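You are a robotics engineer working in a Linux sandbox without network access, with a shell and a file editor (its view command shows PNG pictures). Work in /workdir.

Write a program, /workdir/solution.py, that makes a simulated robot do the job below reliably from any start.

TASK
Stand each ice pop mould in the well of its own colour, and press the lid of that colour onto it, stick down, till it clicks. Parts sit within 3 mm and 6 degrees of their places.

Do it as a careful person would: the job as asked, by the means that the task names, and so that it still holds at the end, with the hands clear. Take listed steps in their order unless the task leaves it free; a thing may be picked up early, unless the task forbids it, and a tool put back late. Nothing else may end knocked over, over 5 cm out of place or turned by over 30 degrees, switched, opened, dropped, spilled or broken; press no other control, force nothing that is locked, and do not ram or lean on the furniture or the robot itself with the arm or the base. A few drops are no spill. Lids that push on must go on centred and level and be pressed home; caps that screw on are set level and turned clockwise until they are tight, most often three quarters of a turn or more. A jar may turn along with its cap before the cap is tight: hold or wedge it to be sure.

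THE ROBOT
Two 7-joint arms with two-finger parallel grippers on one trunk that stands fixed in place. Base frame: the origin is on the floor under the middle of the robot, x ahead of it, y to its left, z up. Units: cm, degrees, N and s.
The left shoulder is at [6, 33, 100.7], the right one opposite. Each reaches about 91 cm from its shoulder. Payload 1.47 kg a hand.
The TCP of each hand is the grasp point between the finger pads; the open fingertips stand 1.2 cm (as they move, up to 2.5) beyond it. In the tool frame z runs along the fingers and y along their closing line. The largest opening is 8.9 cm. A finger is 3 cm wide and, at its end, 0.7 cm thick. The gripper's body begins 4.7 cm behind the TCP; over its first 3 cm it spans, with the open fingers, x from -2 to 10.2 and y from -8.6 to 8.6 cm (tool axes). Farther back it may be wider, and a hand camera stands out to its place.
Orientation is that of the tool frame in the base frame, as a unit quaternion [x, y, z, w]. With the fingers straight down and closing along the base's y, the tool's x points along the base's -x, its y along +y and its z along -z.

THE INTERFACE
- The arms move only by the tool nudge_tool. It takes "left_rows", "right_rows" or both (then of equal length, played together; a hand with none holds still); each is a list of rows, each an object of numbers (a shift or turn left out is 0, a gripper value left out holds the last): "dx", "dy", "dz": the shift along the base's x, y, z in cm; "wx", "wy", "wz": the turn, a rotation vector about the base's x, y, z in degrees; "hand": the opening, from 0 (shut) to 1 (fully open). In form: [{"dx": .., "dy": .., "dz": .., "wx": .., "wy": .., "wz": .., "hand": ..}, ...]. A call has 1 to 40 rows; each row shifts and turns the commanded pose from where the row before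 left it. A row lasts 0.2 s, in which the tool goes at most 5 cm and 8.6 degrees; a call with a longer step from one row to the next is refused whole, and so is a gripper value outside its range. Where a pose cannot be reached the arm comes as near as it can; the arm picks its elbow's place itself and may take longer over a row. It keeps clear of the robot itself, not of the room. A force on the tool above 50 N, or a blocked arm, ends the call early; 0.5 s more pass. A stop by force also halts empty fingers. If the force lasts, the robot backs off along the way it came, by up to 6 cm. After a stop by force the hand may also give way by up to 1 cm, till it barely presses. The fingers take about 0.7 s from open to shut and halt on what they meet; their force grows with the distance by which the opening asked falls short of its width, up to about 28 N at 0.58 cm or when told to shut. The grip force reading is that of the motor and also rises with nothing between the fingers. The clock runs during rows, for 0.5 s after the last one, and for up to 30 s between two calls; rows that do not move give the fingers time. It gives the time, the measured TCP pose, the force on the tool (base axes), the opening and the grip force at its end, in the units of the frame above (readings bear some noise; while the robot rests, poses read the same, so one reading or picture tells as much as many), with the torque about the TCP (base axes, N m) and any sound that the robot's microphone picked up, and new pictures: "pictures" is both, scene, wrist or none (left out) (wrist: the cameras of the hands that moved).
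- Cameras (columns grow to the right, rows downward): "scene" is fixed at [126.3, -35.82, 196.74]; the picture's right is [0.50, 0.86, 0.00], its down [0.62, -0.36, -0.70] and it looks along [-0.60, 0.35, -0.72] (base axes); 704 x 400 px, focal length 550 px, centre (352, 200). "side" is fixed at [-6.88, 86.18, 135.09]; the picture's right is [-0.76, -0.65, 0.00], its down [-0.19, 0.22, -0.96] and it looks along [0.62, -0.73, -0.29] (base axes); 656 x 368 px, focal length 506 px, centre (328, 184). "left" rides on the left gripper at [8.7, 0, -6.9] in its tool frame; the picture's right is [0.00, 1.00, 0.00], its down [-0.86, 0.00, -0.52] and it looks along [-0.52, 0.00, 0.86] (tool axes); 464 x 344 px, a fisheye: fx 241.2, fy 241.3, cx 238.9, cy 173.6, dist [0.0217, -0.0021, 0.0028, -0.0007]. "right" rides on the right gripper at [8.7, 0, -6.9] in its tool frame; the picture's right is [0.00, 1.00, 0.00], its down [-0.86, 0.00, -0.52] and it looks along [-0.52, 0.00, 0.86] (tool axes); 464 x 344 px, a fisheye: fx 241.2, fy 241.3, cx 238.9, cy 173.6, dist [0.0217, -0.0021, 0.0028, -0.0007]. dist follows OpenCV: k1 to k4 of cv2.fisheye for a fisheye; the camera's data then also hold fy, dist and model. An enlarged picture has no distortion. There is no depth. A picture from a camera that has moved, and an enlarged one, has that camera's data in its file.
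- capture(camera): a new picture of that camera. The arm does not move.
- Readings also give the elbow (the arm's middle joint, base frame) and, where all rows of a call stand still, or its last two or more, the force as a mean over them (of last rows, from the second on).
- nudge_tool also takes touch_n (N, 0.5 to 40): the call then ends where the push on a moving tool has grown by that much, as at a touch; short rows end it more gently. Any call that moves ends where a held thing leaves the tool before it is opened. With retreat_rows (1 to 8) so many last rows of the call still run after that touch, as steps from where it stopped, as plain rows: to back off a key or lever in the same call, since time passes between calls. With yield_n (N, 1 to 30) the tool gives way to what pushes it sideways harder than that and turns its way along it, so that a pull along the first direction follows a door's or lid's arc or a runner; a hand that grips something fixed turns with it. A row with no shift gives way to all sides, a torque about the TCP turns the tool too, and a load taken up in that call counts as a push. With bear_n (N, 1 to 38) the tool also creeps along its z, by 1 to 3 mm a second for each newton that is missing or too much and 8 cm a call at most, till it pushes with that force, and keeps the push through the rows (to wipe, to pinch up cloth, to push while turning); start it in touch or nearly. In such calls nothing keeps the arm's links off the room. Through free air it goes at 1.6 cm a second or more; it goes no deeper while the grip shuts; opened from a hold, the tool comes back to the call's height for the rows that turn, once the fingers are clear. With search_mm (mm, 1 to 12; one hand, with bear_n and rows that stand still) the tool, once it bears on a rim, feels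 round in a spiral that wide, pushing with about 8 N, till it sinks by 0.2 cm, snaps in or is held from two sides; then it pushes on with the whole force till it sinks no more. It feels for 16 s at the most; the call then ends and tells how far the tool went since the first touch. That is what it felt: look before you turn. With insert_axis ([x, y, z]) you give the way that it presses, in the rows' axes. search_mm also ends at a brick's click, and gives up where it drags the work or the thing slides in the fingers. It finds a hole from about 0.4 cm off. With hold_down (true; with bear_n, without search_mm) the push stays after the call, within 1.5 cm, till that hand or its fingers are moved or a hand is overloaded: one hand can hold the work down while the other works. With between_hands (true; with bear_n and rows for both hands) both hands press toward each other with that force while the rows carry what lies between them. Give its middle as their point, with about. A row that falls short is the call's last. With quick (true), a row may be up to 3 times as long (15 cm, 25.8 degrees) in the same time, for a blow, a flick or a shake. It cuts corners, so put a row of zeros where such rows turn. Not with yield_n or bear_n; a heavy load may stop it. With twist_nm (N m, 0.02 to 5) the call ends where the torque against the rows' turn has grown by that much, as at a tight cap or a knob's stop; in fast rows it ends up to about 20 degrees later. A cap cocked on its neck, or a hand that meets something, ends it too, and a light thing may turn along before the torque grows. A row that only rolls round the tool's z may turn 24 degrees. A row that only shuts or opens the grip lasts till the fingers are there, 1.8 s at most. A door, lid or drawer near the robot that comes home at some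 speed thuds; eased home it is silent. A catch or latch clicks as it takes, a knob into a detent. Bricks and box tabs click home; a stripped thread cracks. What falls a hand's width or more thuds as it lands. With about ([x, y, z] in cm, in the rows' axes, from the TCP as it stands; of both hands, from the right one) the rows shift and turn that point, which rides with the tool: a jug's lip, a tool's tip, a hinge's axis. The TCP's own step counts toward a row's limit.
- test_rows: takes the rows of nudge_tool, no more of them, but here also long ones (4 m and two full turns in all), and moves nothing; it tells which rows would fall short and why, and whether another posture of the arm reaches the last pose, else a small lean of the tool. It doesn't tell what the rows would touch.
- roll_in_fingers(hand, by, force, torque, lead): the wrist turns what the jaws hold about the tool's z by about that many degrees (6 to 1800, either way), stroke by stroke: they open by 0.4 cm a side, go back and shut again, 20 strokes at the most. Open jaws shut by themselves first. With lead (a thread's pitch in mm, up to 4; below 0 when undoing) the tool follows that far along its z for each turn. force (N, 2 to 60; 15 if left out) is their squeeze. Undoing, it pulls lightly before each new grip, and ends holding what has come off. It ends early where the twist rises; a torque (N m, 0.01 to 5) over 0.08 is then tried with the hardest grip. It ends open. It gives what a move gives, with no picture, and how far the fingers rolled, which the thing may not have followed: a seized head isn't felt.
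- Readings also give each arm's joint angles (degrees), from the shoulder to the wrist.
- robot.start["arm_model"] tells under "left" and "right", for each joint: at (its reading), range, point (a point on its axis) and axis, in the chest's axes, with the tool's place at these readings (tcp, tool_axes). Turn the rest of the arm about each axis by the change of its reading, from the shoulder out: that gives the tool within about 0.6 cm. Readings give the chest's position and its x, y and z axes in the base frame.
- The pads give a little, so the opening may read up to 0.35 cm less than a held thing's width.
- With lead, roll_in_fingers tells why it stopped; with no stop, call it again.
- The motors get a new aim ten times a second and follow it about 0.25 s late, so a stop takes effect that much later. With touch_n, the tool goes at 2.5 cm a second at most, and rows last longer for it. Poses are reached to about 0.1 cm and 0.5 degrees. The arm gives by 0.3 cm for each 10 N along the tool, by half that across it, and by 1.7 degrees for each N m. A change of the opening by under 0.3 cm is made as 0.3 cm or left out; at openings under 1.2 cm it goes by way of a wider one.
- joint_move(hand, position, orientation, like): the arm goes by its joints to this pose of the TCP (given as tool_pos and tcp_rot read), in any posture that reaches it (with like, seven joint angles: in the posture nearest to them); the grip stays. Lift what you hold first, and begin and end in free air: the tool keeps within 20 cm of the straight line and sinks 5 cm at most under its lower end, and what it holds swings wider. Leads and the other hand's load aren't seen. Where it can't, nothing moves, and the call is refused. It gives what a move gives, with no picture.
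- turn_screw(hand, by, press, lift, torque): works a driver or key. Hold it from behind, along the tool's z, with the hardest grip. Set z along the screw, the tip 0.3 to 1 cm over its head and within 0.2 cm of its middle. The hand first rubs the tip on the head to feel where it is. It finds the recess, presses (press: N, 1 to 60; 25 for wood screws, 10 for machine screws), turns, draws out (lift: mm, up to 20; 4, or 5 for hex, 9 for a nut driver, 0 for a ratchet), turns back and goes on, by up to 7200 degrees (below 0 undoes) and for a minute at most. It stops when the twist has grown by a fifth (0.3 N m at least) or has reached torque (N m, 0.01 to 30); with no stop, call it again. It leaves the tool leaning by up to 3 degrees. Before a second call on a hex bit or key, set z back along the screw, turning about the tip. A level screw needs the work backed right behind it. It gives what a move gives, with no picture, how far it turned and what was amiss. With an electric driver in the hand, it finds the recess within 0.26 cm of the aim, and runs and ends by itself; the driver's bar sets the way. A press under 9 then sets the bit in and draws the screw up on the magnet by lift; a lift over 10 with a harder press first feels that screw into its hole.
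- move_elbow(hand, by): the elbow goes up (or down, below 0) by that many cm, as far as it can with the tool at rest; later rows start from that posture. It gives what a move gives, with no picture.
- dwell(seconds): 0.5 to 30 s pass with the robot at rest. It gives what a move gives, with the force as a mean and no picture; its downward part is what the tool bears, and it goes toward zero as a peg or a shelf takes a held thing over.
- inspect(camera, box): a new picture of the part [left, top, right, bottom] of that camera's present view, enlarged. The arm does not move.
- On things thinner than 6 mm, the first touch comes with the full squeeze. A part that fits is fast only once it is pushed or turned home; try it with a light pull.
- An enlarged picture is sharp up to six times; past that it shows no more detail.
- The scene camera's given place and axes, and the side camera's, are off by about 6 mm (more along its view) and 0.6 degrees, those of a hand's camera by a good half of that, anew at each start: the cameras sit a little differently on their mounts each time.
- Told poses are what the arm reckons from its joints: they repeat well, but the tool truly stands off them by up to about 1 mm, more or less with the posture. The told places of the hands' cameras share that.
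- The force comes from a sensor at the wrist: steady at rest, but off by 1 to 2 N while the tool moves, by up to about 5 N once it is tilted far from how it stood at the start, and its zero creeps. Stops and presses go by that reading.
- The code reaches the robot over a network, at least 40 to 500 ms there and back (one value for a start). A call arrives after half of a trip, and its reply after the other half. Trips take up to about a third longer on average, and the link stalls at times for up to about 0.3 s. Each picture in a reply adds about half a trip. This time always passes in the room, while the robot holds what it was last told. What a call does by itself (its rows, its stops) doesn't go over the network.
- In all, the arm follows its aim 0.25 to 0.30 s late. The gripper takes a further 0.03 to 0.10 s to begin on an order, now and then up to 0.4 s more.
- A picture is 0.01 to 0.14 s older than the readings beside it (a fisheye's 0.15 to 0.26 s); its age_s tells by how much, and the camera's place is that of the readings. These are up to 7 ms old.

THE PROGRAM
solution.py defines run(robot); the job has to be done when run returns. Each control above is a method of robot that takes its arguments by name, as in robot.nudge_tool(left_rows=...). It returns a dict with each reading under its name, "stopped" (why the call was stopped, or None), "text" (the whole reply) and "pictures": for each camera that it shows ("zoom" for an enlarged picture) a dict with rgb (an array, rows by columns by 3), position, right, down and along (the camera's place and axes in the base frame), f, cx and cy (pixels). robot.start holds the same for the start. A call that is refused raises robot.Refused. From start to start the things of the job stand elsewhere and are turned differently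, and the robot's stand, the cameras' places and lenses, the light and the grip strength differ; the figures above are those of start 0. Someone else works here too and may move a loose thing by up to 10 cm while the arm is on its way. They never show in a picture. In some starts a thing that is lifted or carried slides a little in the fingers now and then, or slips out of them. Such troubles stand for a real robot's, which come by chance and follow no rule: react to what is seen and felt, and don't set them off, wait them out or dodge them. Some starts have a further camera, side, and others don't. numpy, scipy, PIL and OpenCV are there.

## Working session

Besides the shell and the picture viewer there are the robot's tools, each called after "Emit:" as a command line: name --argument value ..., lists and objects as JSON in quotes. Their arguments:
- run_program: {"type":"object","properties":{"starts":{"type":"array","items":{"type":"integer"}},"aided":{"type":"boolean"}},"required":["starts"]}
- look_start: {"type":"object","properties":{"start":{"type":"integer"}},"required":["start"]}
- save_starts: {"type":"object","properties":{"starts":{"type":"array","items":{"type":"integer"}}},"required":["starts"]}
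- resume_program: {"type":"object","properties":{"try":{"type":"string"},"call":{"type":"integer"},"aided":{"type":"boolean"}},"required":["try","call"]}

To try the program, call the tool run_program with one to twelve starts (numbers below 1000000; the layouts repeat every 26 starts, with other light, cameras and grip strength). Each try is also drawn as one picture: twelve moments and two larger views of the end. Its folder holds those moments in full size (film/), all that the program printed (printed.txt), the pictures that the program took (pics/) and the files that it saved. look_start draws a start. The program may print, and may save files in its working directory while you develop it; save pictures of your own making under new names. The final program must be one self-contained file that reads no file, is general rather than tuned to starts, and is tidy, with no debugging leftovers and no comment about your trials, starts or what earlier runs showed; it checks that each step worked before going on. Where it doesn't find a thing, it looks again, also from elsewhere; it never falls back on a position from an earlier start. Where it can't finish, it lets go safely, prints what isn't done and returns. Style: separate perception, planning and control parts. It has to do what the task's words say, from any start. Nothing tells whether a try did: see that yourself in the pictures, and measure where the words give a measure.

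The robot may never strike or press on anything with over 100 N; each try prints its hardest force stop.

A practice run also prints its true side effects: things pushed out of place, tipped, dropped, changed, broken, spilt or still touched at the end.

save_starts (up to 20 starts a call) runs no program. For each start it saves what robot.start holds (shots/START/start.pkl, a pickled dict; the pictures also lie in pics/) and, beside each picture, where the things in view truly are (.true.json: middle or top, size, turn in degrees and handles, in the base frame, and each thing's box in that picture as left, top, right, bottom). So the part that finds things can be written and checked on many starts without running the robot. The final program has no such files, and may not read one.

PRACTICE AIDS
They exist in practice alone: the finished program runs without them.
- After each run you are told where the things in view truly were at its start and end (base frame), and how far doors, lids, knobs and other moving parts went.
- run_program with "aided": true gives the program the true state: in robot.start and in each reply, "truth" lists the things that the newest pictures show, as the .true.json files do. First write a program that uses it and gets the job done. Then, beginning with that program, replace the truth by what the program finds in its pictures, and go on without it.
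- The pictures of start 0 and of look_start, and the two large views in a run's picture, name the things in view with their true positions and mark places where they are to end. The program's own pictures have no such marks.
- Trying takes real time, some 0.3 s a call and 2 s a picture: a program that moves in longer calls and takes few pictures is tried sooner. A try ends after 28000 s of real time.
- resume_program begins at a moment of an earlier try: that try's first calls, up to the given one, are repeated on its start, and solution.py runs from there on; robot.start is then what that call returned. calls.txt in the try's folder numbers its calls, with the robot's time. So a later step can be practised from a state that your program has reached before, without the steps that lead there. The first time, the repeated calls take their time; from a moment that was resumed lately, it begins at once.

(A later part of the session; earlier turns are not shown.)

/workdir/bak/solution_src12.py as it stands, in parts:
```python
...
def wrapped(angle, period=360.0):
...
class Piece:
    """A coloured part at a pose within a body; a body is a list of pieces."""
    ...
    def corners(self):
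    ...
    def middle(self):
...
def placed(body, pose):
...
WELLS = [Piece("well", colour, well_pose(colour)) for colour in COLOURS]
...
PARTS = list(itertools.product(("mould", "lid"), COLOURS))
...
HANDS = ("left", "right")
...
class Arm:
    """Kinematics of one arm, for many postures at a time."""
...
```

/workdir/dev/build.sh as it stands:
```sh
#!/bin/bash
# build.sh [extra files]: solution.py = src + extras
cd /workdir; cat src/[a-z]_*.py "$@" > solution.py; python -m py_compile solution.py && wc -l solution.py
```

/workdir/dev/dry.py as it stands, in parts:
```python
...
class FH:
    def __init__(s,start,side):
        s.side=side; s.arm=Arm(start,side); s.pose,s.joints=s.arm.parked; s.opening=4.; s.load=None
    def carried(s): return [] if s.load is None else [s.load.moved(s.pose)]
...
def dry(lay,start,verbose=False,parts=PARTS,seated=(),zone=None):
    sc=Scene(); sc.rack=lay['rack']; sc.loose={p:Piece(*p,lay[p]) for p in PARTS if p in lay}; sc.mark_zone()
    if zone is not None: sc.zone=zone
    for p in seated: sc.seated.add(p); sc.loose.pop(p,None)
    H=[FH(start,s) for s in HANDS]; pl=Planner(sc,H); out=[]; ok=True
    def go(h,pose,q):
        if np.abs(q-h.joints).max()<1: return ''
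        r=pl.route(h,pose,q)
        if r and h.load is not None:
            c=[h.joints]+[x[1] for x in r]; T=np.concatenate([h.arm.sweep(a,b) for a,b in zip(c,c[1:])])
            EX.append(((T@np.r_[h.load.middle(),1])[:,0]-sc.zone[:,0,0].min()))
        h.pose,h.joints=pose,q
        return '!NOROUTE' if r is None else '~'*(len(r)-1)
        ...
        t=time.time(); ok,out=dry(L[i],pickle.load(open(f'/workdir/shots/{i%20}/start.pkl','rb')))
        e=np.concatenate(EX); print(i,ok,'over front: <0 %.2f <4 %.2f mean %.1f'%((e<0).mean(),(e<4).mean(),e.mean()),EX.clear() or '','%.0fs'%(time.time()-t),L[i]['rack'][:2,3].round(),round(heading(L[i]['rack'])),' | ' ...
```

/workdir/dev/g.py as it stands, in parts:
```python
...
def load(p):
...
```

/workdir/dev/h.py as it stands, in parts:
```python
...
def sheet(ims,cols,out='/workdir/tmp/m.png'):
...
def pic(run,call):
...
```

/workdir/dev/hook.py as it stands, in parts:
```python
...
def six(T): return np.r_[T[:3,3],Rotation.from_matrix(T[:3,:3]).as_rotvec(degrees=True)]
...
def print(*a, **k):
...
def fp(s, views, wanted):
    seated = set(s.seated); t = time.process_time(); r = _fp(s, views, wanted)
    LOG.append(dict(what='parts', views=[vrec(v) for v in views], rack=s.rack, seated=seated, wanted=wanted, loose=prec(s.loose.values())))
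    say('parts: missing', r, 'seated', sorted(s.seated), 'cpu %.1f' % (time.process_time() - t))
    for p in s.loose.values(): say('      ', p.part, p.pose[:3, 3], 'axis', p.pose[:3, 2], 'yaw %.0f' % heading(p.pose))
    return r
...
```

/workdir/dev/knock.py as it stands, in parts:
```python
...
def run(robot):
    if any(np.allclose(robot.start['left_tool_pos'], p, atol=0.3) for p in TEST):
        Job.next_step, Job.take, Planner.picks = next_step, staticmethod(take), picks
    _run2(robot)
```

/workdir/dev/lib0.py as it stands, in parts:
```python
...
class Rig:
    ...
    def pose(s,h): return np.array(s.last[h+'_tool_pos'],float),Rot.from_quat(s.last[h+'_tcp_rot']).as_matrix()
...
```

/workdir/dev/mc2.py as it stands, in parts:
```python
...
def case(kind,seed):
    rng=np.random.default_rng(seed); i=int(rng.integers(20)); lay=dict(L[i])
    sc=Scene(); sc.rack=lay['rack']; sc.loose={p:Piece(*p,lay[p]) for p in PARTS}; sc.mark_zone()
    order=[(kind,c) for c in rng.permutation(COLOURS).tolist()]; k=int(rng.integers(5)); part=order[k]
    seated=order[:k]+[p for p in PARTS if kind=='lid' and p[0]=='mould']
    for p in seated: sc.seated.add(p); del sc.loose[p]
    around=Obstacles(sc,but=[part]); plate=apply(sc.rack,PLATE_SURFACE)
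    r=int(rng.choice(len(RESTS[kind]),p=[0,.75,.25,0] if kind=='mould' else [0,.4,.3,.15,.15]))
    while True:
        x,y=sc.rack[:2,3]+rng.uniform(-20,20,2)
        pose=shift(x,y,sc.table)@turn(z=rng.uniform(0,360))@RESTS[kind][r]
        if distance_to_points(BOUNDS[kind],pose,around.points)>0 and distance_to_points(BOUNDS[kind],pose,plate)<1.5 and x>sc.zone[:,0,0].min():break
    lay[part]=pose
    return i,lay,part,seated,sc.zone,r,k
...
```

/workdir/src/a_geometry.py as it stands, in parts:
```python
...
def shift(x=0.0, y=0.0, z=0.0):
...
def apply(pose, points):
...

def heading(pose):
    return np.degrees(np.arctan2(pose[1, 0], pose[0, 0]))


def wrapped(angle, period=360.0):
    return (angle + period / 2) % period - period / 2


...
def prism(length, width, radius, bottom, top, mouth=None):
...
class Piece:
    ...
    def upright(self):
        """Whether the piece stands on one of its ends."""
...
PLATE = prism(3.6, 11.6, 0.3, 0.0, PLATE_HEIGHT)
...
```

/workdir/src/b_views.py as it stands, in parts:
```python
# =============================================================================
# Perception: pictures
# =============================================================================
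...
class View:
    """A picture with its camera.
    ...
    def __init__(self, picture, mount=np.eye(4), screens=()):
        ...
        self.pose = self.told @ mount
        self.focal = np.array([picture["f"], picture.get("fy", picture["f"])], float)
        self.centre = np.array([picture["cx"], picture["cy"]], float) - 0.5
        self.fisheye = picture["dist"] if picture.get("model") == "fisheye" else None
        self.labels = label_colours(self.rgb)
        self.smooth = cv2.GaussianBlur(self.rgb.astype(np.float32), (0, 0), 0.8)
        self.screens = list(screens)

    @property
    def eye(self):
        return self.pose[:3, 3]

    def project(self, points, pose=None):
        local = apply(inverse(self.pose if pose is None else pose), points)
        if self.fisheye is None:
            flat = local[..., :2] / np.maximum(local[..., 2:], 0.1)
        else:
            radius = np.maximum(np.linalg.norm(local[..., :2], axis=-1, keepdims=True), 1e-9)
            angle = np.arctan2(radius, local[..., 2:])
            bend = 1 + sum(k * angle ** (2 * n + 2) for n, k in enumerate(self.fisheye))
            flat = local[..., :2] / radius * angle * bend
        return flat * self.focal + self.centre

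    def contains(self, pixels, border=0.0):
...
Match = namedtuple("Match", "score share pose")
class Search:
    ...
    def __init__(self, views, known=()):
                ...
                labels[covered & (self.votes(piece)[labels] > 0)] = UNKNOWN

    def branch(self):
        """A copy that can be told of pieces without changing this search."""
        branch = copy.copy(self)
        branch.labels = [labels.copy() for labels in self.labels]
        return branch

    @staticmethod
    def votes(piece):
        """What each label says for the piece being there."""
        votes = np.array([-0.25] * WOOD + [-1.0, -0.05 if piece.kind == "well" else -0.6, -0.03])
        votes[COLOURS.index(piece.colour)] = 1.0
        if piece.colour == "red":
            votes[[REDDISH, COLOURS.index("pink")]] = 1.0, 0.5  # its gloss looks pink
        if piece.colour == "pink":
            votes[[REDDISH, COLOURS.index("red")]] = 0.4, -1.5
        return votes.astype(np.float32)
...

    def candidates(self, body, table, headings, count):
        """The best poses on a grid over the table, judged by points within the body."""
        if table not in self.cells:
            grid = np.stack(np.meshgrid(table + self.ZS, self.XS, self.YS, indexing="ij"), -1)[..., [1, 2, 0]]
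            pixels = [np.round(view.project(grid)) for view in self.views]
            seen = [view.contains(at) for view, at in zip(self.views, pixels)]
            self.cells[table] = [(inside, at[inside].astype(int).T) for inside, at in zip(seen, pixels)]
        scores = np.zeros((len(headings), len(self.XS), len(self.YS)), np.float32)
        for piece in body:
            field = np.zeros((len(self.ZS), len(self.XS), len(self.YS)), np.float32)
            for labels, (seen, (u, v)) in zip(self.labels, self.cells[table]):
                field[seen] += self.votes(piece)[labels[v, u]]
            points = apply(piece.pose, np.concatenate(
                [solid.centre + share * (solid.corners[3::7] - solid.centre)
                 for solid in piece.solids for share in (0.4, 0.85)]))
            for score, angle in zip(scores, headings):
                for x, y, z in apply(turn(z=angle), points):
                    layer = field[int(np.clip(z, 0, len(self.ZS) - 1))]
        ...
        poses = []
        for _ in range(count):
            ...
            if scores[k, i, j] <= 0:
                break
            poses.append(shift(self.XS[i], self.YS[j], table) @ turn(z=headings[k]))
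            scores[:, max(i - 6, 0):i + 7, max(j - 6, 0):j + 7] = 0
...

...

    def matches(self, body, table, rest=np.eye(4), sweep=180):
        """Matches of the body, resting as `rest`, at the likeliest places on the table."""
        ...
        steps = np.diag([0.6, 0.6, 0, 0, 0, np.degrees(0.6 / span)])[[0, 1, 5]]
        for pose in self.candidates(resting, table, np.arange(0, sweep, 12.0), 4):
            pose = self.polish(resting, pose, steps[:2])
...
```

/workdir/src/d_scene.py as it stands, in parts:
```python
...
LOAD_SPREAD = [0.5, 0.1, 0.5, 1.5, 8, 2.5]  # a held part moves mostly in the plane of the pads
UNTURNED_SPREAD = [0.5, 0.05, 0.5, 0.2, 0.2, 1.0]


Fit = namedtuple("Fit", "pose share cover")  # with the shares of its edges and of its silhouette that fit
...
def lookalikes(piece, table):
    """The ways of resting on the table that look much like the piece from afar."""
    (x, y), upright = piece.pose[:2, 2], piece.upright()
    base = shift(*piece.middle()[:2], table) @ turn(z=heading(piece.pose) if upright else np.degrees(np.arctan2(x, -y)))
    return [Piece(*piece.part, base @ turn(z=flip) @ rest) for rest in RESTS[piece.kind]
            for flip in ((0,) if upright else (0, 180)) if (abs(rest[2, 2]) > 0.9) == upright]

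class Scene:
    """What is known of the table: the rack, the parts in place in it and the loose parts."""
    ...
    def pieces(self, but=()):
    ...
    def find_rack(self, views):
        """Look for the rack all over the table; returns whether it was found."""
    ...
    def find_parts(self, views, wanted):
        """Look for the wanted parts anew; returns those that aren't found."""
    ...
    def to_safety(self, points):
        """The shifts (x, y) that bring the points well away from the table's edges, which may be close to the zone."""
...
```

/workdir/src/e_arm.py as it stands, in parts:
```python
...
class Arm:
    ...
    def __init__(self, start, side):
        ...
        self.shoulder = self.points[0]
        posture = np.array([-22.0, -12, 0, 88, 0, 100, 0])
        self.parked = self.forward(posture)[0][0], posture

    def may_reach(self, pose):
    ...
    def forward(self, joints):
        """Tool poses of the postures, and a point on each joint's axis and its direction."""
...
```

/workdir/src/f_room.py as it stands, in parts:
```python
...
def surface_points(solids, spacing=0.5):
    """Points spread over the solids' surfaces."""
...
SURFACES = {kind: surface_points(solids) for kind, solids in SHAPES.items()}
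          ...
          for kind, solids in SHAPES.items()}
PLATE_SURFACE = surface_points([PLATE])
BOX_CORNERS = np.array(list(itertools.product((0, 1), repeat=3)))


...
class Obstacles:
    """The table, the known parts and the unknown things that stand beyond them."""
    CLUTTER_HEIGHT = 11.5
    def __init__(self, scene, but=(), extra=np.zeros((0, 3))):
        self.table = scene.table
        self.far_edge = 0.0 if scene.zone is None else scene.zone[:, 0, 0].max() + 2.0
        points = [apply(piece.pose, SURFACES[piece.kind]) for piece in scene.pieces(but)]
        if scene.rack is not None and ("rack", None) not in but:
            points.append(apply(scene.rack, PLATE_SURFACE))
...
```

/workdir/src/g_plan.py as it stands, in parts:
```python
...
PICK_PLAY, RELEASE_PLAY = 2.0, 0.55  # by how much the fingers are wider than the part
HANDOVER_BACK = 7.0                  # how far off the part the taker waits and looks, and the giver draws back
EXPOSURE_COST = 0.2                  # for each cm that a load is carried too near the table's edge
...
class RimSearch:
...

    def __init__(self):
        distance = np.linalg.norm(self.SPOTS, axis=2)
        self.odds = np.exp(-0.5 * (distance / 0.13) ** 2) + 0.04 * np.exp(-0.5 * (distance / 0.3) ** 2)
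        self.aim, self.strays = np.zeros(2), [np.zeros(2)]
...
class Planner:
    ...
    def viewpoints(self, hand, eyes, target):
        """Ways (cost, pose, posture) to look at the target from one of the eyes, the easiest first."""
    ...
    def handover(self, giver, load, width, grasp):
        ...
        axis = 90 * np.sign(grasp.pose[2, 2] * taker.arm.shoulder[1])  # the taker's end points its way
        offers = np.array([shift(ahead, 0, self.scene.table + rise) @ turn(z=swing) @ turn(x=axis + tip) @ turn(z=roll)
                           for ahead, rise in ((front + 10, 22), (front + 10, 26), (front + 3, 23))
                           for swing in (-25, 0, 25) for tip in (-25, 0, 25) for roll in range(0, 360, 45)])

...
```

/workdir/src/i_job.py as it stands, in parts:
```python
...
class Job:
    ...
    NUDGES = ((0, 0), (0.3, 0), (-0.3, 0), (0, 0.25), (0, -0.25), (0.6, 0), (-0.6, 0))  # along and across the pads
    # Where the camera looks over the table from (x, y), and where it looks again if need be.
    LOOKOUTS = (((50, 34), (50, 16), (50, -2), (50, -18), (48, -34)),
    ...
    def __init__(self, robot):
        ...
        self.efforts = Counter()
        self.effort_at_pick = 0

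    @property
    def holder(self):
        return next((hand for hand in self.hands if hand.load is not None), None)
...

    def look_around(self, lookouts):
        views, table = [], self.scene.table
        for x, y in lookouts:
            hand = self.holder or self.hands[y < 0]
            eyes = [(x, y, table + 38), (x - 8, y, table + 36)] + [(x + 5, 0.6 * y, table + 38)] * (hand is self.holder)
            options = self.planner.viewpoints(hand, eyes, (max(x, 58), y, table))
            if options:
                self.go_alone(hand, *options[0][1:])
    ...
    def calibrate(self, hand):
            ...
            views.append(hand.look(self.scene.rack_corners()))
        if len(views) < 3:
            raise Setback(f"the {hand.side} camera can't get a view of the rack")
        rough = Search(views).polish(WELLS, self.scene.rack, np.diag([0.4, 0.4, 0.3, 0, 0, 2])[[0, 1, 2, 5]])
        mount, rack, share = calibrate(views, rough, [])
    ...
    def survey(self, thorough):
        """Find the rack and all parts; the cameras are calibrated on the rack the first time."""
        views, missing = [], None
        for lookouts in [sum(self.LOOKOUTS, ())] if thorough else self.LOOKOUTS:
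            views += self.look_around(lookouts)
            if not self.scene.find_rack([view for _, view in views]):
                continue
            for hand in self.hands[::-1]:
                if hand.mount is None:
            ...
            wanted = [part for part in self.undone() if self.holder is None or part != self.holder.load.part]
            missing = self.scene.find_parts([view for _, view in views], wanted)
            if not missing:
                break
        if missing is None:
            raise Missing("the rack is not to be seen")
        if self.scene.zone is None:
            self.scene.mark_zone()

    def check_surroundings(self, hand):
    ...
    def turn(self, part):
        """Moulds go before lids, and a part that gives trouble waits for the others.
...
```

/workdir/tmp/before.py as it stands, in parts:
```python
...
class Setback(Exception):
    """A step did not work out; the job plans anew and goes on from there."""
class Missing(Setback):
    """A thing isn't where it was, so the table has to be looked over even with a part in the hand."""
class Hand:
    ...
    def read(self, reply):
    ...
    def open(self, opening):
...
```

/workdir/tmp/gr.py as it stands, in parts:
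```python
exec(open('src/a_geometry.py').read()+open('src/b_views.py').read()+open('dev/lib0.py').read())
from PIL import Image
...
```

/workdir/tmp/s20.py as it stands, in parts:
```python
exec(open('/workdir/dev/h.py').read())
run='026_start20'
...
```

```bash
cd /workdir && cat > tmp/s21.py <<'EOF'
exec(open('/workdir/dev/h.py').read())
def unp(v,px,z=90):
    d=v.pose[:3,:3]@np.r_[(np.array(px,float)-v.centre)/v.focal,1]; return v.eye+d*(z-v.eye[2])/d[2]
s=pickle.load(open('shots/20/start.pkl','rb')); v=View(s['pictures']['scene']); print(v.eye,v.pose[:3,2],v.focal,list(s['pictures']))
for n,p in dict(corner=(389,80),edge=(252,399),left=(700,140),redm=(433,110),pinkm=(423,146),bluem=(475,146),yelm=(475,185),greenm=(441,237),rack0=(388,160),rack1=(382,250),pinkl=(315,362),greenl=(411,358),redl=(424,310),bluel=(368,318),yell=(368,278),glass=(524,175),orange=(500,238),orange2=(493,280),nut=(476,332)).items(): print(n,unp(v,p)[:2])
ims=[]
for n in (20,46,72,98,21,22,23,24,25,0):
    s=pickle.load(open(f'shots/{n}/start.pkl','rb')); v=View(s['pictures']['scene']); im=v.rgb.copy()
    for x in range(20,100,10): 
        for y in range(-70,100,10): cv2.circle(im,tuple(v.project(np.array([x,y,90.])).astype(int).tolist()),2,(0,0,255) if y else (255,0,0),-1)
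    cv2.putText(im,str(n),(10,30),0,1,(255,0,0),2); ims.append(cv2.resize(im,(528,300))); print(n,v.eye,v.pose[:3,2],s['left_tool_pos'],s['right_tool_pos'])
sheet(ims,3)
EOF
OMP_NUM_THREADS=1 python3 tmp/s21.py
```

```text
[ 78.9    5.25 168.18] [-0.52  0.25 -0.81] [478.7 478.7] ['scene', 'right', 'left', 'side']
corner [ 0.1  53.68]
edge [55.93 -0.71]
left [ 47.5  105.93]
redm [13.74 57.88]
pinkm [22.35 50.04]
bluem [27.31 60.26]
yelm [36.25 54.14]
greenm [43.81 41.2 ]
rack0 [22.54 41.26]
rack1 [41.41 29.77]
pinkl [54.97 10.3 ]
greenl [61.19 24.58]
redl [55.02 30.73]
bluel [52.09 21.39]
yell [45.4 24.8]
glass [38.52 64.83]
orange [48.89 51.17]
orange2 [55.53 44.79]
nut [62.18 36.56]
20 [ 78.9    5.25 168.18] [-0.52  0.25 -0.81] [38.43, 50.57, 119.57] [31.57, 5.43, 118.87]
46 [ 76.12  -9.4  164.26] [-0.53  0.45 -0.72] [6.83, 73.04, 115.95] [31.76, 4.18, 115.78]
72 [ 73.86  -6.3  165.63] [-0.49  0.38 -0.78] [27.0, 28.28, 119.94] [31.89, 2.79, 123.22]
98 [ 70.89  95.73 156.23] [-0.52 -0.64 -0.56] [6.9, 73.05, 120.5] [31.59, 5.24, 114.39]
21 [102.48  31.61 155.72] [-0.65 -0.41 -0.64] [37.93, 9.54, 119.55] [33.89, -19.61, 116.36]
22 [ 77.84  71.21 181.67] [-0.37 -0.52 -0.77] [32.58, 62.88, 115.52] [36.52, -14.21, 124.33]
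23 [ 98.55 -56.79 186.58] [-0.56  0.31 -0.77] [38.07, 9.17, 117.06] [30.06, -64.93, 121.63]
24 [ 29.26  69.23 184.89] [ 0.24 -0.67 -0.7 ] [39.81, 54.45, 117.82] [29.82, -65.22, 118.22]
25 [ 85.03  43.57 172.05] [-0.43 -0.51 -0.74] [37.71, 10.4, 117.64] [31.5, -23.21, 122.38]
0 [126.3  -35.82 196.74] [-0.6   0.35 -0.72] [34.34, 61.31, 116.58] [37.49, -11.33, 118.17]
```

View /workdir/tmp/m.png

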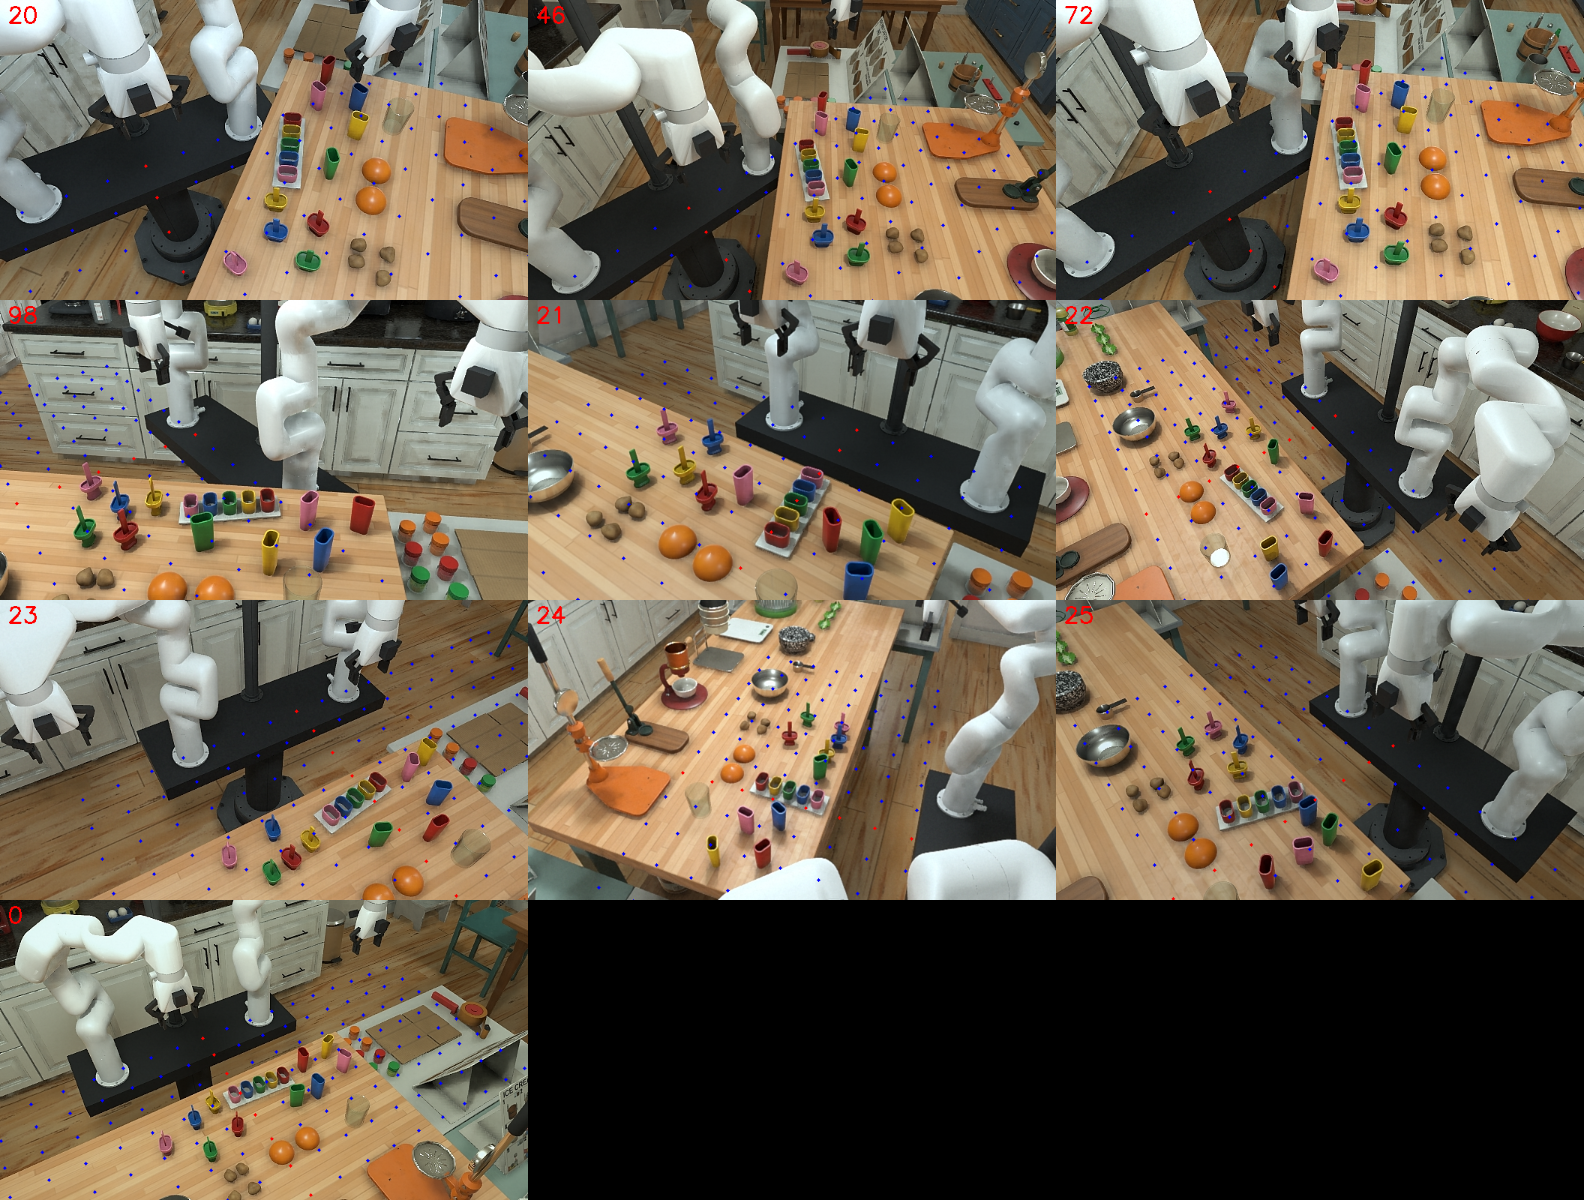

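```bash
cd /workdir
grep -n "zone\|parked\|far_edge\|\.matches(\|Scene()" src/*.py; cat > tmp/s22.py <<'EOF'
exec(open('/workdir/dev/h.py').read())
L=pickle.load(open('tmp/layouts.pkl','rb'))
for i in range(len(L)):
    lay=L[i]; P=[Piece(*p,lay[p]) for p in PARTS]+placed(WELLS,lay['rack']); C=np.concatenate([p.corners() for p in P])[:,:2]
    A=np.arange(-40,41); D=np.c_[np.cos(np.radians(A)),np.sin(np.radians(A))]
    M=np.array([p.middle()[:2] for p in P[:10]]); w,V=np.linalg.eigh(np.cov(M.T))
    print(i,'narrow',A[np.ptp(C@D.T,axis=0).argmin()],'pca %.0f'%wrapped(np.degrees(np.arctan2(V[1,0],V[0,0])),180),'bearing %.0f'%np.degrees(np.arctan2(lay['rack'][1,3],lay['rack'][0,3])),'centroid %.0f'%np.degrees(np.arctan2(*C.mean(0)[::-1])),C.min(0).round(),C.max(0).round())
s=pickle.load(open('shots/20/start.pkl','rb'))
for h in HANDS: a=Arm(s,h); print(a.parked[0][:3,3],a.parked[0][:3,0],a.limits.T,a.axes[0],a.shoulder)
EOF
OMP_NUM_THREADS=1 python3 tmp/s22.py
```

```text
src/d_scene.py:73:        self.zone = None   # outline of the area where the job's things stood, free of other things
src/d_scene.py:102:        score, share, pose = max(search.matches(body, self.table, sweep=360), key=lambda match: match.score,
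src/d_scene.py:126:            options += [(weight, match) for match in search.matches(body, self.table, rest, sweep)]
src/d_scene.py:164:    def mark_zone(self):
src/d_scene.py:166:        self.zone = cv2.convexHull(corners[:, :2].astype(np.float32))
src/d_scene.py:168:    def within_zone(self, point):
src/d_scene.py:169:        """How far the point lies within the zone; below zero outside of it."""
src/d_scene.py:170:        return cv2.pointPolygonTest(self.zone, (float(point[0]), float(point[1])), True)
src/d_scene.py:173:        """The shifts (x, y) that bring the points well away from the table's edges, which may be close to the zone."""
src/d_scene.py:174:        low, high = self.zone[:, 0].min(0) + 10, self.zone[:, 0].max(0) - 10
src/e_arm.py:22:        self.parked = self.forward(posture)[0][0], posture
src/f_room.py:54:        self.far_edge = 0.0 if scene.zone is None else scene.zone[:, 0, 0].max() + 2.0
src/f_room.py:78:        beyond, below = points[:, 0] - self.far_edge, self.table + self.CLUTTER_HEIGHT - points[:, 2]
src/g_plan.py:174:        yield first + [hand.arm.parked] + last + [(pose, posture)]
src/g_plan.py:269:        outline = self.scene.zone[:, 0]
src/g_plan.py:275:            if (self.scene.within_zone(spot) > room / 2 and np.linalg.norm(points - spot, axis=1).min() > room
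src/g_plan.py:326:        front = self.scene.zone[:, 0, 0].min()
src/g_plan.py:342:            turns = np.abs(postures[:, 0] - giver.joints).sum(1) + np.abs(waits[:, 1] - taker.arm.parked[1]).sum(1)
src/g_plan.py:414:        outside = min(self.scene.within_zone(piece.middle()), 2)
src/g_plan.py:418:            inside = min(self.scene.within_zone(moved.middle()), 2)
src/i_job.py:19:        self.scene = Scene()
src/i_job.py:42:        self.travel(hand, *hand.arm.parked)
src/i_job.py:92:        if self.scene.zone is None:
src/i_job.py:93:            self.scene.mark_zone()
0 narrow 4 pca 2 bearing 7 centroid -6 [ 49. -30.] [69. 37.]
1 narrow 1 pca -1 bearing -14 centroid -14 [ 41. -48.] [65. 26.]
2 narrow -1 pca 2 bearing 4 centroid -3 [ 48. -21.] [76. 43.]
3 narrow -3 pca -2 bearing 7 centroid -1 [ 51. -20.] [75. 43.]
4 narrow -3 pca 1 bearing 1 centroid -14 [ 47. -41.] [72. 33.]
5 narrow -7 pca -6 bearing -16 centroid -25 [ 45. -50.] [69. 16.]
6 narrow 1 pca -2 bearing 4 centroid -15 [ 46. -44.] [71. 27.]
7 narrow -3 pca -3 bearing -13 centroid -23 [ 51. -47.] [74. 17.]
8 narrow 2 pca -1 bearing -2 centroid -13 [ 52. -34.] [76. 27.]
9 narrow -6 pca -7 bearing -1 centroid -9 [ 50. -34.] [73. 37.]
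10 narrow 1 pca 1 bearing -2 centroid -12 [ 42. -34.] [70. 32.]
11 narrow -1 pca 0 bearing -12 centroid -18 [ 52. -49.] [75. 21.]
12 narrow 1 pca 4 bearing -8 centroid -14 [ 52. -39.] [73. 35.]
13 narrow 2 pca -2 bearing -1 centroid -10 [ 49. -30.] [73. 39.]
14 narrow 0 pca -2 bearing -14 centroid -26 [ 42. -49.] [62. 19.]
15 narrow 6 pca -2 bearing -1 centroid -16 [ 38. -40.] [66. 31.]
16 narrow -3 pca -3 bearing -15 centroid -28 [ 41. -49.] [63. 16.]
17 narrow -1 pca -1 bearing -9 centroid -19 [ 53. -40.] [75. 25.]
18 narrow -2 pca 8 bearing 4 centroid -7 [ 44. -31.] [68. 39.]
19 narrow -1 pca -1 bearing -7 centroid -12 [ 58. -37.] [79. 31.]
[ 42.84  47.83 122.18] [0.92 0.37 0.07] [[-175. -116. -175.   -3. -175.  -95. -175.]
 [ 175.  118.  175.  181.  175.  178.  175.]] [ 0.  0. -1.] [  6.02  32.97 100.71]
[ 42.83 -47.9  122.18] [ 0.92 -0.37  0.07] [[-175. -116. -175.   -3. -175.  -95. -175.]
 [ 175.  118.  175.  181.  175.  178.  175.]] [0. 0. 1.] [  6.02 -33.03 100.71]
```

```bash
cd /workdir && python3 - <<'EOF'
def sub(path, old, new):
    s = open(path).read(); assert s.count(old) == 1, (path, old, s.count(old)); open(path, 'w').write(s.replace(old, new))
sub('src/a_geometry.py', '''def wrapped(angle''', '''def bearing(point):
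    return np.degrees(np.arctan2(point[1], point[0]))


def wrapped(angle''')
sub('src/a_geometry.py', '''def heading(pose):
    return np.degrees(np.arctan2(pose[1, 0], pose[0, 0]))


''', '')
b='src/b_views.py'
sub(b, '''    def candidates(self, body, table, headings, count):
        """The best poses on a grid over the table, judged by points within the body."""
        if table not in self.cells:
            grid = np.stack(np.meshgrid(table + self.ZS, self.XS, self.YS, indexing="ij"), -1)[..., [1, 2, 0]]
            pixels = [np.round(view.project(grid)) for view in self.views]
            seen = [view.contains(at) for view, at in zip(self.views, pixels)]
            self.cells[table] = [''', '''    def candidates(self, body, top, headings, count):
        """The best poses on a grid in the frame of the table's top, judged by points within the body."""
        key = top.tobytes()
        if key not in self.cells:
            grid = np.stack(np.meshgrid(self.ZS, self.XS, self.YS, indexing="ij"), -1)[..., [1, 2, 0]]
            pixels = [np.round(view.project(apply(top, grid))) for view in self.views]
            seen = [view.contains(at) for view, at in zip(self.views, pixels)]
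            self.cells[key] = [''')
sub(b, 'zip(self.labels, self.cells[table])', 'zip(self.labels, self.cells[key])')
sub(b, 'poses.append(shift(self.XS[i], self.YS[j], table) @', 'poses.append(top @ shift(self.XS[i], self.YS[j]) @')
sub(b, 'def matches(self, body, table, rest', 'def matches(self, body, top, rest')
sub(b, 'self.candidates(resting, table,', 'self.candidates(resting, top,')
d='src/d_scene.py'
sub(d, '''    (x, y), upright = piece.pose[:2, 2], piece.upright()
    base = shift(*piece.middle()[:2], table) @ turn(z=heading(piece.pose) if upright else np.degrees(np.arctan2(x, -y)))
''', '''    upright = piece.upright()
    heading = bearing(piece.pose[:, 0]) if upright else bearing(piece.pose[:, 2]) + 90
    base = shift(*piece.middle()[:2], table) @ turn(z=heading)
''')
sub(d, '''    def __init__(self):
        self.rack = None
''', '''    def __init__(self, shoulders):
        self.shoulders = shoulders
        self.facing = 0.0  # the bearing in which the table's near edge lies square before the robot
        self.rack = None
''')
sub(d, '''    @staticmethod
    def in_rack(part):''', '''    @property
    def top(self):
        """The frame of the table's top: x leads away from the robot and y along the near edge."""
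        return turn(z=self.facing) @ shift(z=self.table)

    @staticmethod
    def in_rack(part):''')
sub(d, '''        score, share, pose = max(search.matches(body, self.table, sweep=360), key=lambda match: match.score,
                                 default=Match(0.0, 0.0, None))
''', '''        matches = [match for aside in ((0, 45, -45) if self.zone is None else (0,))
                   for match in search.matches(body, turn(z=aside) @ self.top, sweep=360)]
        score, share, pose = max(matches, key=lambda match: match.score, default=Match(0.0, 0.0, None))
''')
sub(d, 'search.matches(body, self.table, rest, sweep)', 'search.matches(body, self.top, rest, sweep)')
sub(d, '''    def mark_zone(self):
        corners = np.concatenate([piece.corners() for piece in self.pieces()])
        self.zone = cv2.convexHull(corners[:, :2].astype(np.float32))
''', '''    def footprint(self):
        return np.concatenate([piece.corners()[:, :2] for piece in self.pieces()])

    def strip_facing(self):
        """The table's facing, roughly, given that the job's things stand in a strip along its near edge."""
        angles = [angle for angle in range(-180, 180, 15) if abs(angle - bearing(self.rack[:, 3])) < RACK_ASIDE]
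        return min(angles, key=lambda angle: np.ptp(self.footprint() @ turn(z=angle)[:2, 0]))

    def mark_zone(self):
        self.zone = cv2.convexHull(self.footprint().astype(np.float32))
''')
sub(d, '''        low, high = self.zone[:, 0].min(0) + 10, self.zone[:, 0].max(0) - 10
        return np.clip(points[..., :2], low, [np.inf, high[1]]) - points[..., :2]
''', '''        axes = self.top[:2, :2]
        zone, points = self.zone[:, 0] @ axes, points[..., :2] @ axes
        return (np.clip(points, zone.min(0) + 10, [np.inf, zone[:, 1].max() - 10]) - points) @ axes.T
''')
sub(d, '''UNTURNED_SPREAD = [0.5, 0.05, 0.5, 0.2, 0.2, 1.0]
''', '''UNTURNED_SPREAD = [0.5, 0.05, 0.5, 0.2, 0.2, 1.0]
RACK_ASIDE = 25  # how far the rack's bearing may differ from the table's facing
''')
sub('src/e_arm.py', '''        posture = np.array([-22.0, -12, 0, 88, 0, 100, 0])
        self.parked = self.forward(posture)[0][0], posture
''', '''        self.parked = self.parking(0.0)

    def parking(self, facing):
        """The pose and posture in which the arm is out of the other's way, with the table at that bearing."""
        posture = np.array([-22.0 - max(facing * np.sign(self.shoulder[1]), 0), -12, 0, 88, 0, 100, 0])
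        return self.forward(posture)[0][0], posture
''')
f='src/f_room.py'
sub(f, '''PLATE_SURFACE = surface_points([PLATE])
''', '''PLATE_SURFACE = surface_points([PLATE])
COLUMN_SURFACE = surface_points([prism(7.5, 7.5, 7.4, -12.0, 7.0)], 1.5)  # an arm's foot, around its shoulder
''')
sub(f, '''    """The table, the known parts and the unknown things that stand beyond them."""''', '''    """The table, the arms' feet, the known parts and the unknown things that stand beyond them."""''')
sub(f, '''        self.table = scene.table
        self.far_edge = 0.0 if scene.zone is None else scene.zone[:, 0, 0].max() + 2.0
        points = [apply(piece.pose, SURFACES[piece.kind]) for piece in scene.pieces(but)]
''', '''        self.table, self.away = scene.table, scene.top[:2, 0]
        self.far_edge = 0.0 if scene.zone is None else (scene.zone @ self.away).max() + 2.0
        points = [apply(piece.pose, SURFACES[piece.kind]) for piece in scene.pieces(but)]
        points += [shoulder + COLUMN_SURFACE for shoulder in scene.shoulders]
''')
sub(f, 'beyond, below = points[:, 0] - self.far_edge,', 'beyond, below = points[:, :2] @ self.away - self.far_edge,')
g='src/g_plan.py'
sub(g, '''        front = self.scene.zone[:, 0, 0].min()
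''', '''        spot = MEETING + self.scene.to_safety(MEETING)
''')
sub(g, '''        offers = np.array([shift(ahead, 0, self.scene.table + rise) @ turn(z=swing) @ turn(x=axis + tip) @ turn(z=roll)
                           for ahead, rise in ((front + 10, 22), (front + 10, 26), (front + 3, 23))
''', '''        offers = np.array([shift(*place, self.scene.table + rise) @ turn(z=swing) @ turn(x=axis + tip) @ turn(z=roll)
                           for place, rise in ((spot, 22), (spot, 26), (spot - 7 * self.scene.top[:2, 0], 23))
''')
sub(g, '''HANDOVER_BACK = 7.0 ''', '''MEETING = np.array([40.0, 0.0])      # where the hands would best meet, if the table reached there
HANDOVER_BACK = 7.0 ''')
j='src/i_job.py'
sub(j, '''    # Where the camera looks over the table from (x, y), and where it looks again if need be.''', '''    # Where the camera looks over the table from (x, y in the top's frame), and where it looks again if need be.''')
sub(j, '''        self.scene = Scene()
''', '''        self.scene = Scene([hand.arm.shoulder for hand in self.hands])
''')
sub(j, '''        self.effort_at_pick = 0

''', '''        self.effort_at_pick = 0
        self.other_facings = itertools.cycle((60, -60, 0))  # where to look next while the rack isn't found

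''')
sub(j, '''    def look_around(self, lookouts):
        views, table = [], self.scene.table
        for x, y in lookouts:
            hand = self.holder or self.hands[y < 0]
            eyes = [(x, y, table + 38), (x - 8, y, table + 36)] + [(x + 5, 0.6 * y, table + 38)] * (hand is self.holder)
            options = self.planner.viewpoints(hand, eyes, (max(x, 58), y, table))
''', '''    def face(self, facing):
        self.scene.facing = facing
        for hand in self.hands:
            hand.arm.parked = hand.arm.parking(facing)

    def look_around(self, lookouts):
        views, top = [], self.scene.top
        for x, y in lookouts:
            hand = self.holder or self.hands[int(apply(top, (x, y, 0))[1] < 0)]
            eyes = [(x, y, 38), (x - 8, y, 36)] + [(x + 5, 0.6 * y, 38)] * (hand is self.holder)
            options = self.planner.viewpoints(hand, apply(top, eyes), apply(top, (max(x, 58), y, 0)))
''')
sub(j, '''        if len(views) < 3:
            raise Setback(f"the {hand.side} camera can't get a view of the rack")
''', '''        if not views:  # the rack is beyond this arm, so its camera needn't be so exact
            hand.mount = np.eye(4)
            return
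''')
sub(j, '''        """Find the rack and all parts; the cameras are calibrated on the rack the first time."""
        views, missing = [], None
        for lookouts in [sum(self.LOOKOUTS, ())] if thorough else self.LOOKOUTS:
            views += self.look_around(lookouts)
            if not self.scene.find_rack([view for _, view in views]):
                continue
''', '''        """Find the rack and all parts; the first time also the table's facing and the cameras' mounts."""
        scene, first = self.scene, self.scene.zone is None
        views, missing = [], None
        for lookouts in [sum(self.LOOKOUTS, ())] if thorough else self.LOOKOUTS:
            views += self.look_around(lookouts)
            if not scene.find_rack([view for _, view in views]):
                continue
            if first and abs(bearing(scene.rack[:, 3]) - scene.facing) > RACK_ASIDE:
                self.face(bearing(scene.rack[:, 3]))
                views += self.look_around(lookouts)
''')
sub(j, '''            missing = self.scene.find_parts([view for _, view in views], wanted)
            if not missing:
                break
        if missing is None:
            raise Missing("the rack is not to be seen")
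        if self.scene.zone is None:
            self.scene.mark_zone()
''', '''            missing = scene.find_parts([view for _, view in views], wanted)
            if first:
                self.face(scene.strip_facing())
            if not missing:
                break
        if missing is None:
            if first:
                self.face(next(self.other_facings))
            raise Missing("the rack is not to be seen")
        if first:
            scene.mark_zone()
''')
EOF
grep -n "heading(" src/*.py dev/hook.py dev/dry.py dev/mc*.py dev/h.py | cut -c1-120
sed -i 's/heading(p.pose)/bearing(p.pose[:, 0])/' dev/hook.py
sed -i "s/heading(L\[i\]\['rack'\])/bearing(L[i]['rack'][:,0])/; s/sc=Scene(); sc.rack=lay\['rack'\]; sc.loose={p:Piece(\*p,lay\[p\]) for p in PARTS if p in lay}; sc.mark_zone()/sc=Scene([Arm(start,h).shoulder for h in HANDS]); sc.rack=lay['rack']; sc.loose={p:Piece(*p,lay[p]) for p in PARTS if p in lay}; sc.facing=sc.strip_facing(); sc.mark_zone()/; s/    H=\[FH(start,s) for s in HANDS\]; pl=/    H=[FH(start,s,sc.facing) for s in HANDS]; pl=/; s/def __init__(s,start,side):/def __init__(s,start,side,facing=0):/; s/s.arm=Arm(start,side); /s.arm=Arm(start,side); s.arm.parked=s.arm.parking(facing); /" dev/dry.py; sed -i 's/sc=Scene();/sc=Scene([]);/' dev/mc.py dev/mc2.py
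cat > tmp/s23.py <<'EOF'
exec(open('/workdir/dev/h.py').read())
L=pickle.load(open('tmp/layouts.pkl','rb'))
def scene(lay):
    sc=Scene([]); sc.rack=lay['rack']; sc.loose={p:Piece(*p,lay[p]) for p in PARTS}; return sc
print([scene(L[i]).strip_facing() for i in range(20)])
run='026_start20'; sc=Scene([]); t=time.time()
print(sc.find_rack([View(pic(run,k)) for k in range(5)]),six(sc.rack),time.time()-t)
sc.facing=bearing(sc.rack[:,3])
V=[View(pickle.load(open(f'shots/{n}/start.pkl','rb'))['pictures'][c]) for n,c in ((20,'scene'),(20,'side'))]+[View(pic(run,k)) for k in (0,1,15,16)]
print(sc.find_parts(V,PARTS),time.time()-t,sc.strip_facing())
for p in sc.loose.values(): print(p.part,six(p.pose))
lay={p:sc.loose[p].pose for p in sc.loose}; lay['rack']=sc.rack
out={20:lay}
for k,(i,a,dx) in enumerate([(1,-45,0),(4,45,-6),(3,30,-8),(10,-30,0),(15,45,3)]):
    out[21+k]={p:turn(z=a)@shift(x=dx)@T for p,T in L[i].items()}; print(i,a,scene(out[21+k]).strip_facing())
pickle.dump(out,open('tmp/turned.pkl','wb'))
EOF
OMP_NUM_THREADS=1 python3 tmp/s23.py
```

```text
dev/hook.py:53:    for p in s.loose.values(): say('      ', p.part, p.pose[:3, 3], 'axis', p.pose[:3, 2], 'yaw %.0f' % h
dev/dry.py:59:        e=np.concatenate(EX); print(i,ok,'over front: <0 %.2f <4 %.2f mean %.1f'%((e<0).mean(),(e<4).mean(
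[0, 0, 0, 0, 0, 0, 0, 0, 0, 0, 0, 0, 0, 0, 0, 0, 0, 0, 0, 0]
True [31.64 35.94 90.    0.    0.   57.55] 2.660519599914551
[] 22.693238973617554 45
('mould', 'pink') [  20.93   50.59   90.     -0.     -0.   -168.95]
('lid', 'pink') [54.36 10.26 90.    0.    0.   19.23]
('mould', 'blue') [  26.96   60.02   90.     -0.     -0.   -178.9 ]
('lid', 'blue') [51.6  21.26 90.    0.    0.   51.59]
('mould', 'green') [ 42.27  41.38  90.     0.     0.   157.2 ]
('lid', 'green') [  60.62   24.34   90.     -0.     -0.   -130.31]
('mould', 'yellow') [  35.07   54.45   90.     -0.     -0.   -148.38]
('lid', 'yellow') [44.99 24.74 90.    0.    0.   56.76]
('mould', 'red') [ 13.43  58.06  90.     0.     0.   113.2 ]
('lid', 'red') [  54.37   30.56   90.     -0.     -0.   -165.83]
1 -45 -45
4 45 45
3 30 30
10 -30 -30
15 45 45
```

```bash
cd /workdir && (OMP_NUM_THREADS=1 timeout 550 python3 dev/dry.py tmp/turned.pkl 21 23 25 > tmp/m1.txt 2>&1 &); OMP_NUM_THREADS=1 timeout 550 python3 dev/dry.py tmp/turned.pkl 20 22 24; sleep 15; cat tmp/m1.txt
```

```text
20 True over front: <0 0.00 <4 0.00 mean 33.0  37s [32. 36.] 58 mb: Ls0 0(0.6) | mg: Le15 15(0.5) | my: Le15 15(0.8) | mp: Ls28(low 4) 28(0.8) | mr: Le28(low 9) 28(0.8) | lr: Rs50~>s 40(1.0) | lb: Ls0~>s~ 28(3.8) | lg: Rs40>s 15(1.1) | ly: Rs28~~~>s 15(1.5) | lp: Rs28>s~ 0(0.6)
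22 True over front: <0 0.00 <4 0.00 mean 38.3  44s [32. 34.] 28 mb: Ls15 15(0.3) | mg: Ls15 15(0.9) | my: Ls15 15(1.0) | mr: Ls15 15(1.2) | mp: Le28(low 10) 28(0.4) | lb: Rs28~>s~ 0(1.2) | lg: Ls0~>e 40(3.1) | lr: Rs28~~>s~ 40(0.3) | ly: Ls0~~~>e 40(4.1) | lp: Rs50>s~~~ 0(1.0)
24 True over front: <0 0.00 <4 0.00 mean 24.9  64s [ 49. -30.] 89 mg: Re15 15(0.1) | mr: Rs0 0(0.2) | mb: Re0 0(0.1) | my: Rs15(low 10) 15(0.7) | mp: Re0(low 12) 0(0.2) | ly: Rs0~>s~ 40(0.8) | lr: Rs0~>s 28(2.4) | lb: Rs15~ RELAY15(0.1) Ls15~>s 15(0.2) | lg: Rs0~>s 40(1.6) | lp: Rs0~ RELAY0(0.1) Ls15~>s 15(0.4)
21 True over front: <0 0.00 <4 0.00 mean 43.6  50s [ 25. -41.] 156 mg: Rs28 28(0.3) | my: Rs28 28(0.8) | mr: Re28~ 28(1.0) | mb: Rs15(low 12) 15(1.4) | mp: Rs28(EXPOSED 11) 28(1.0) | lp: Rs0>e~ 40(2.6) | lb: Rs15~>e 40(4.4) | lg: Rs0 RELAY0(0.3) Ls50>s 28(1.1) | lr: Rs0 RELAY0(0.3) Ls50>s 28(0.5) | ly: Ls50~~>s~ 28(0.8)
23 True over front: <0 0.00 <4 0.00 mean 21.6  49s [38. 30.] 21 mp: Ls0 0(0.3) | mg: Ls0 0(0.3) | my: Ls15 15(0.8) | mb: Ls15(low 10) 15(0.9) | mr: Ls15(low 19) 15(0.9) | lg: Ls0>e~ 40(1.4) | ly: Ls0>e 40(3.5) | lr: Rs28~>s~ 15(1.1) | lb: Rs15~>s~ 0(1.1) | lp: Rs28~>s 0(1.0)
25 True over front: <0 0.00 <4 0.01 mean 29.6  52s [42. 41.] 83 mb: Ls0 0(0.1) | mp: Le15 15(0.1) | mg: Ls15(low 12) 15(0.7) | my: Ls15(low 9) 15(0.8) | mr: Ls28(low 12) 28(0.8) | lg: Ls15 RELAY15(0.1) Rs28~>s 0(0.4) | lr: Rs40~>s 15(0.3) | ly: Ls0~>s 40(2.5) | lb: Rs28~>s 15(0.4) | lp: Rs28~~~>s 15(0.4)
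```

```bash
cd /workdir && rm -rf bak/src13 && cp -r src bak/src13 && dev/build.sh dev/hook.py && awk 'length>120' src/*.py
```

```text
2251 solution.py
```

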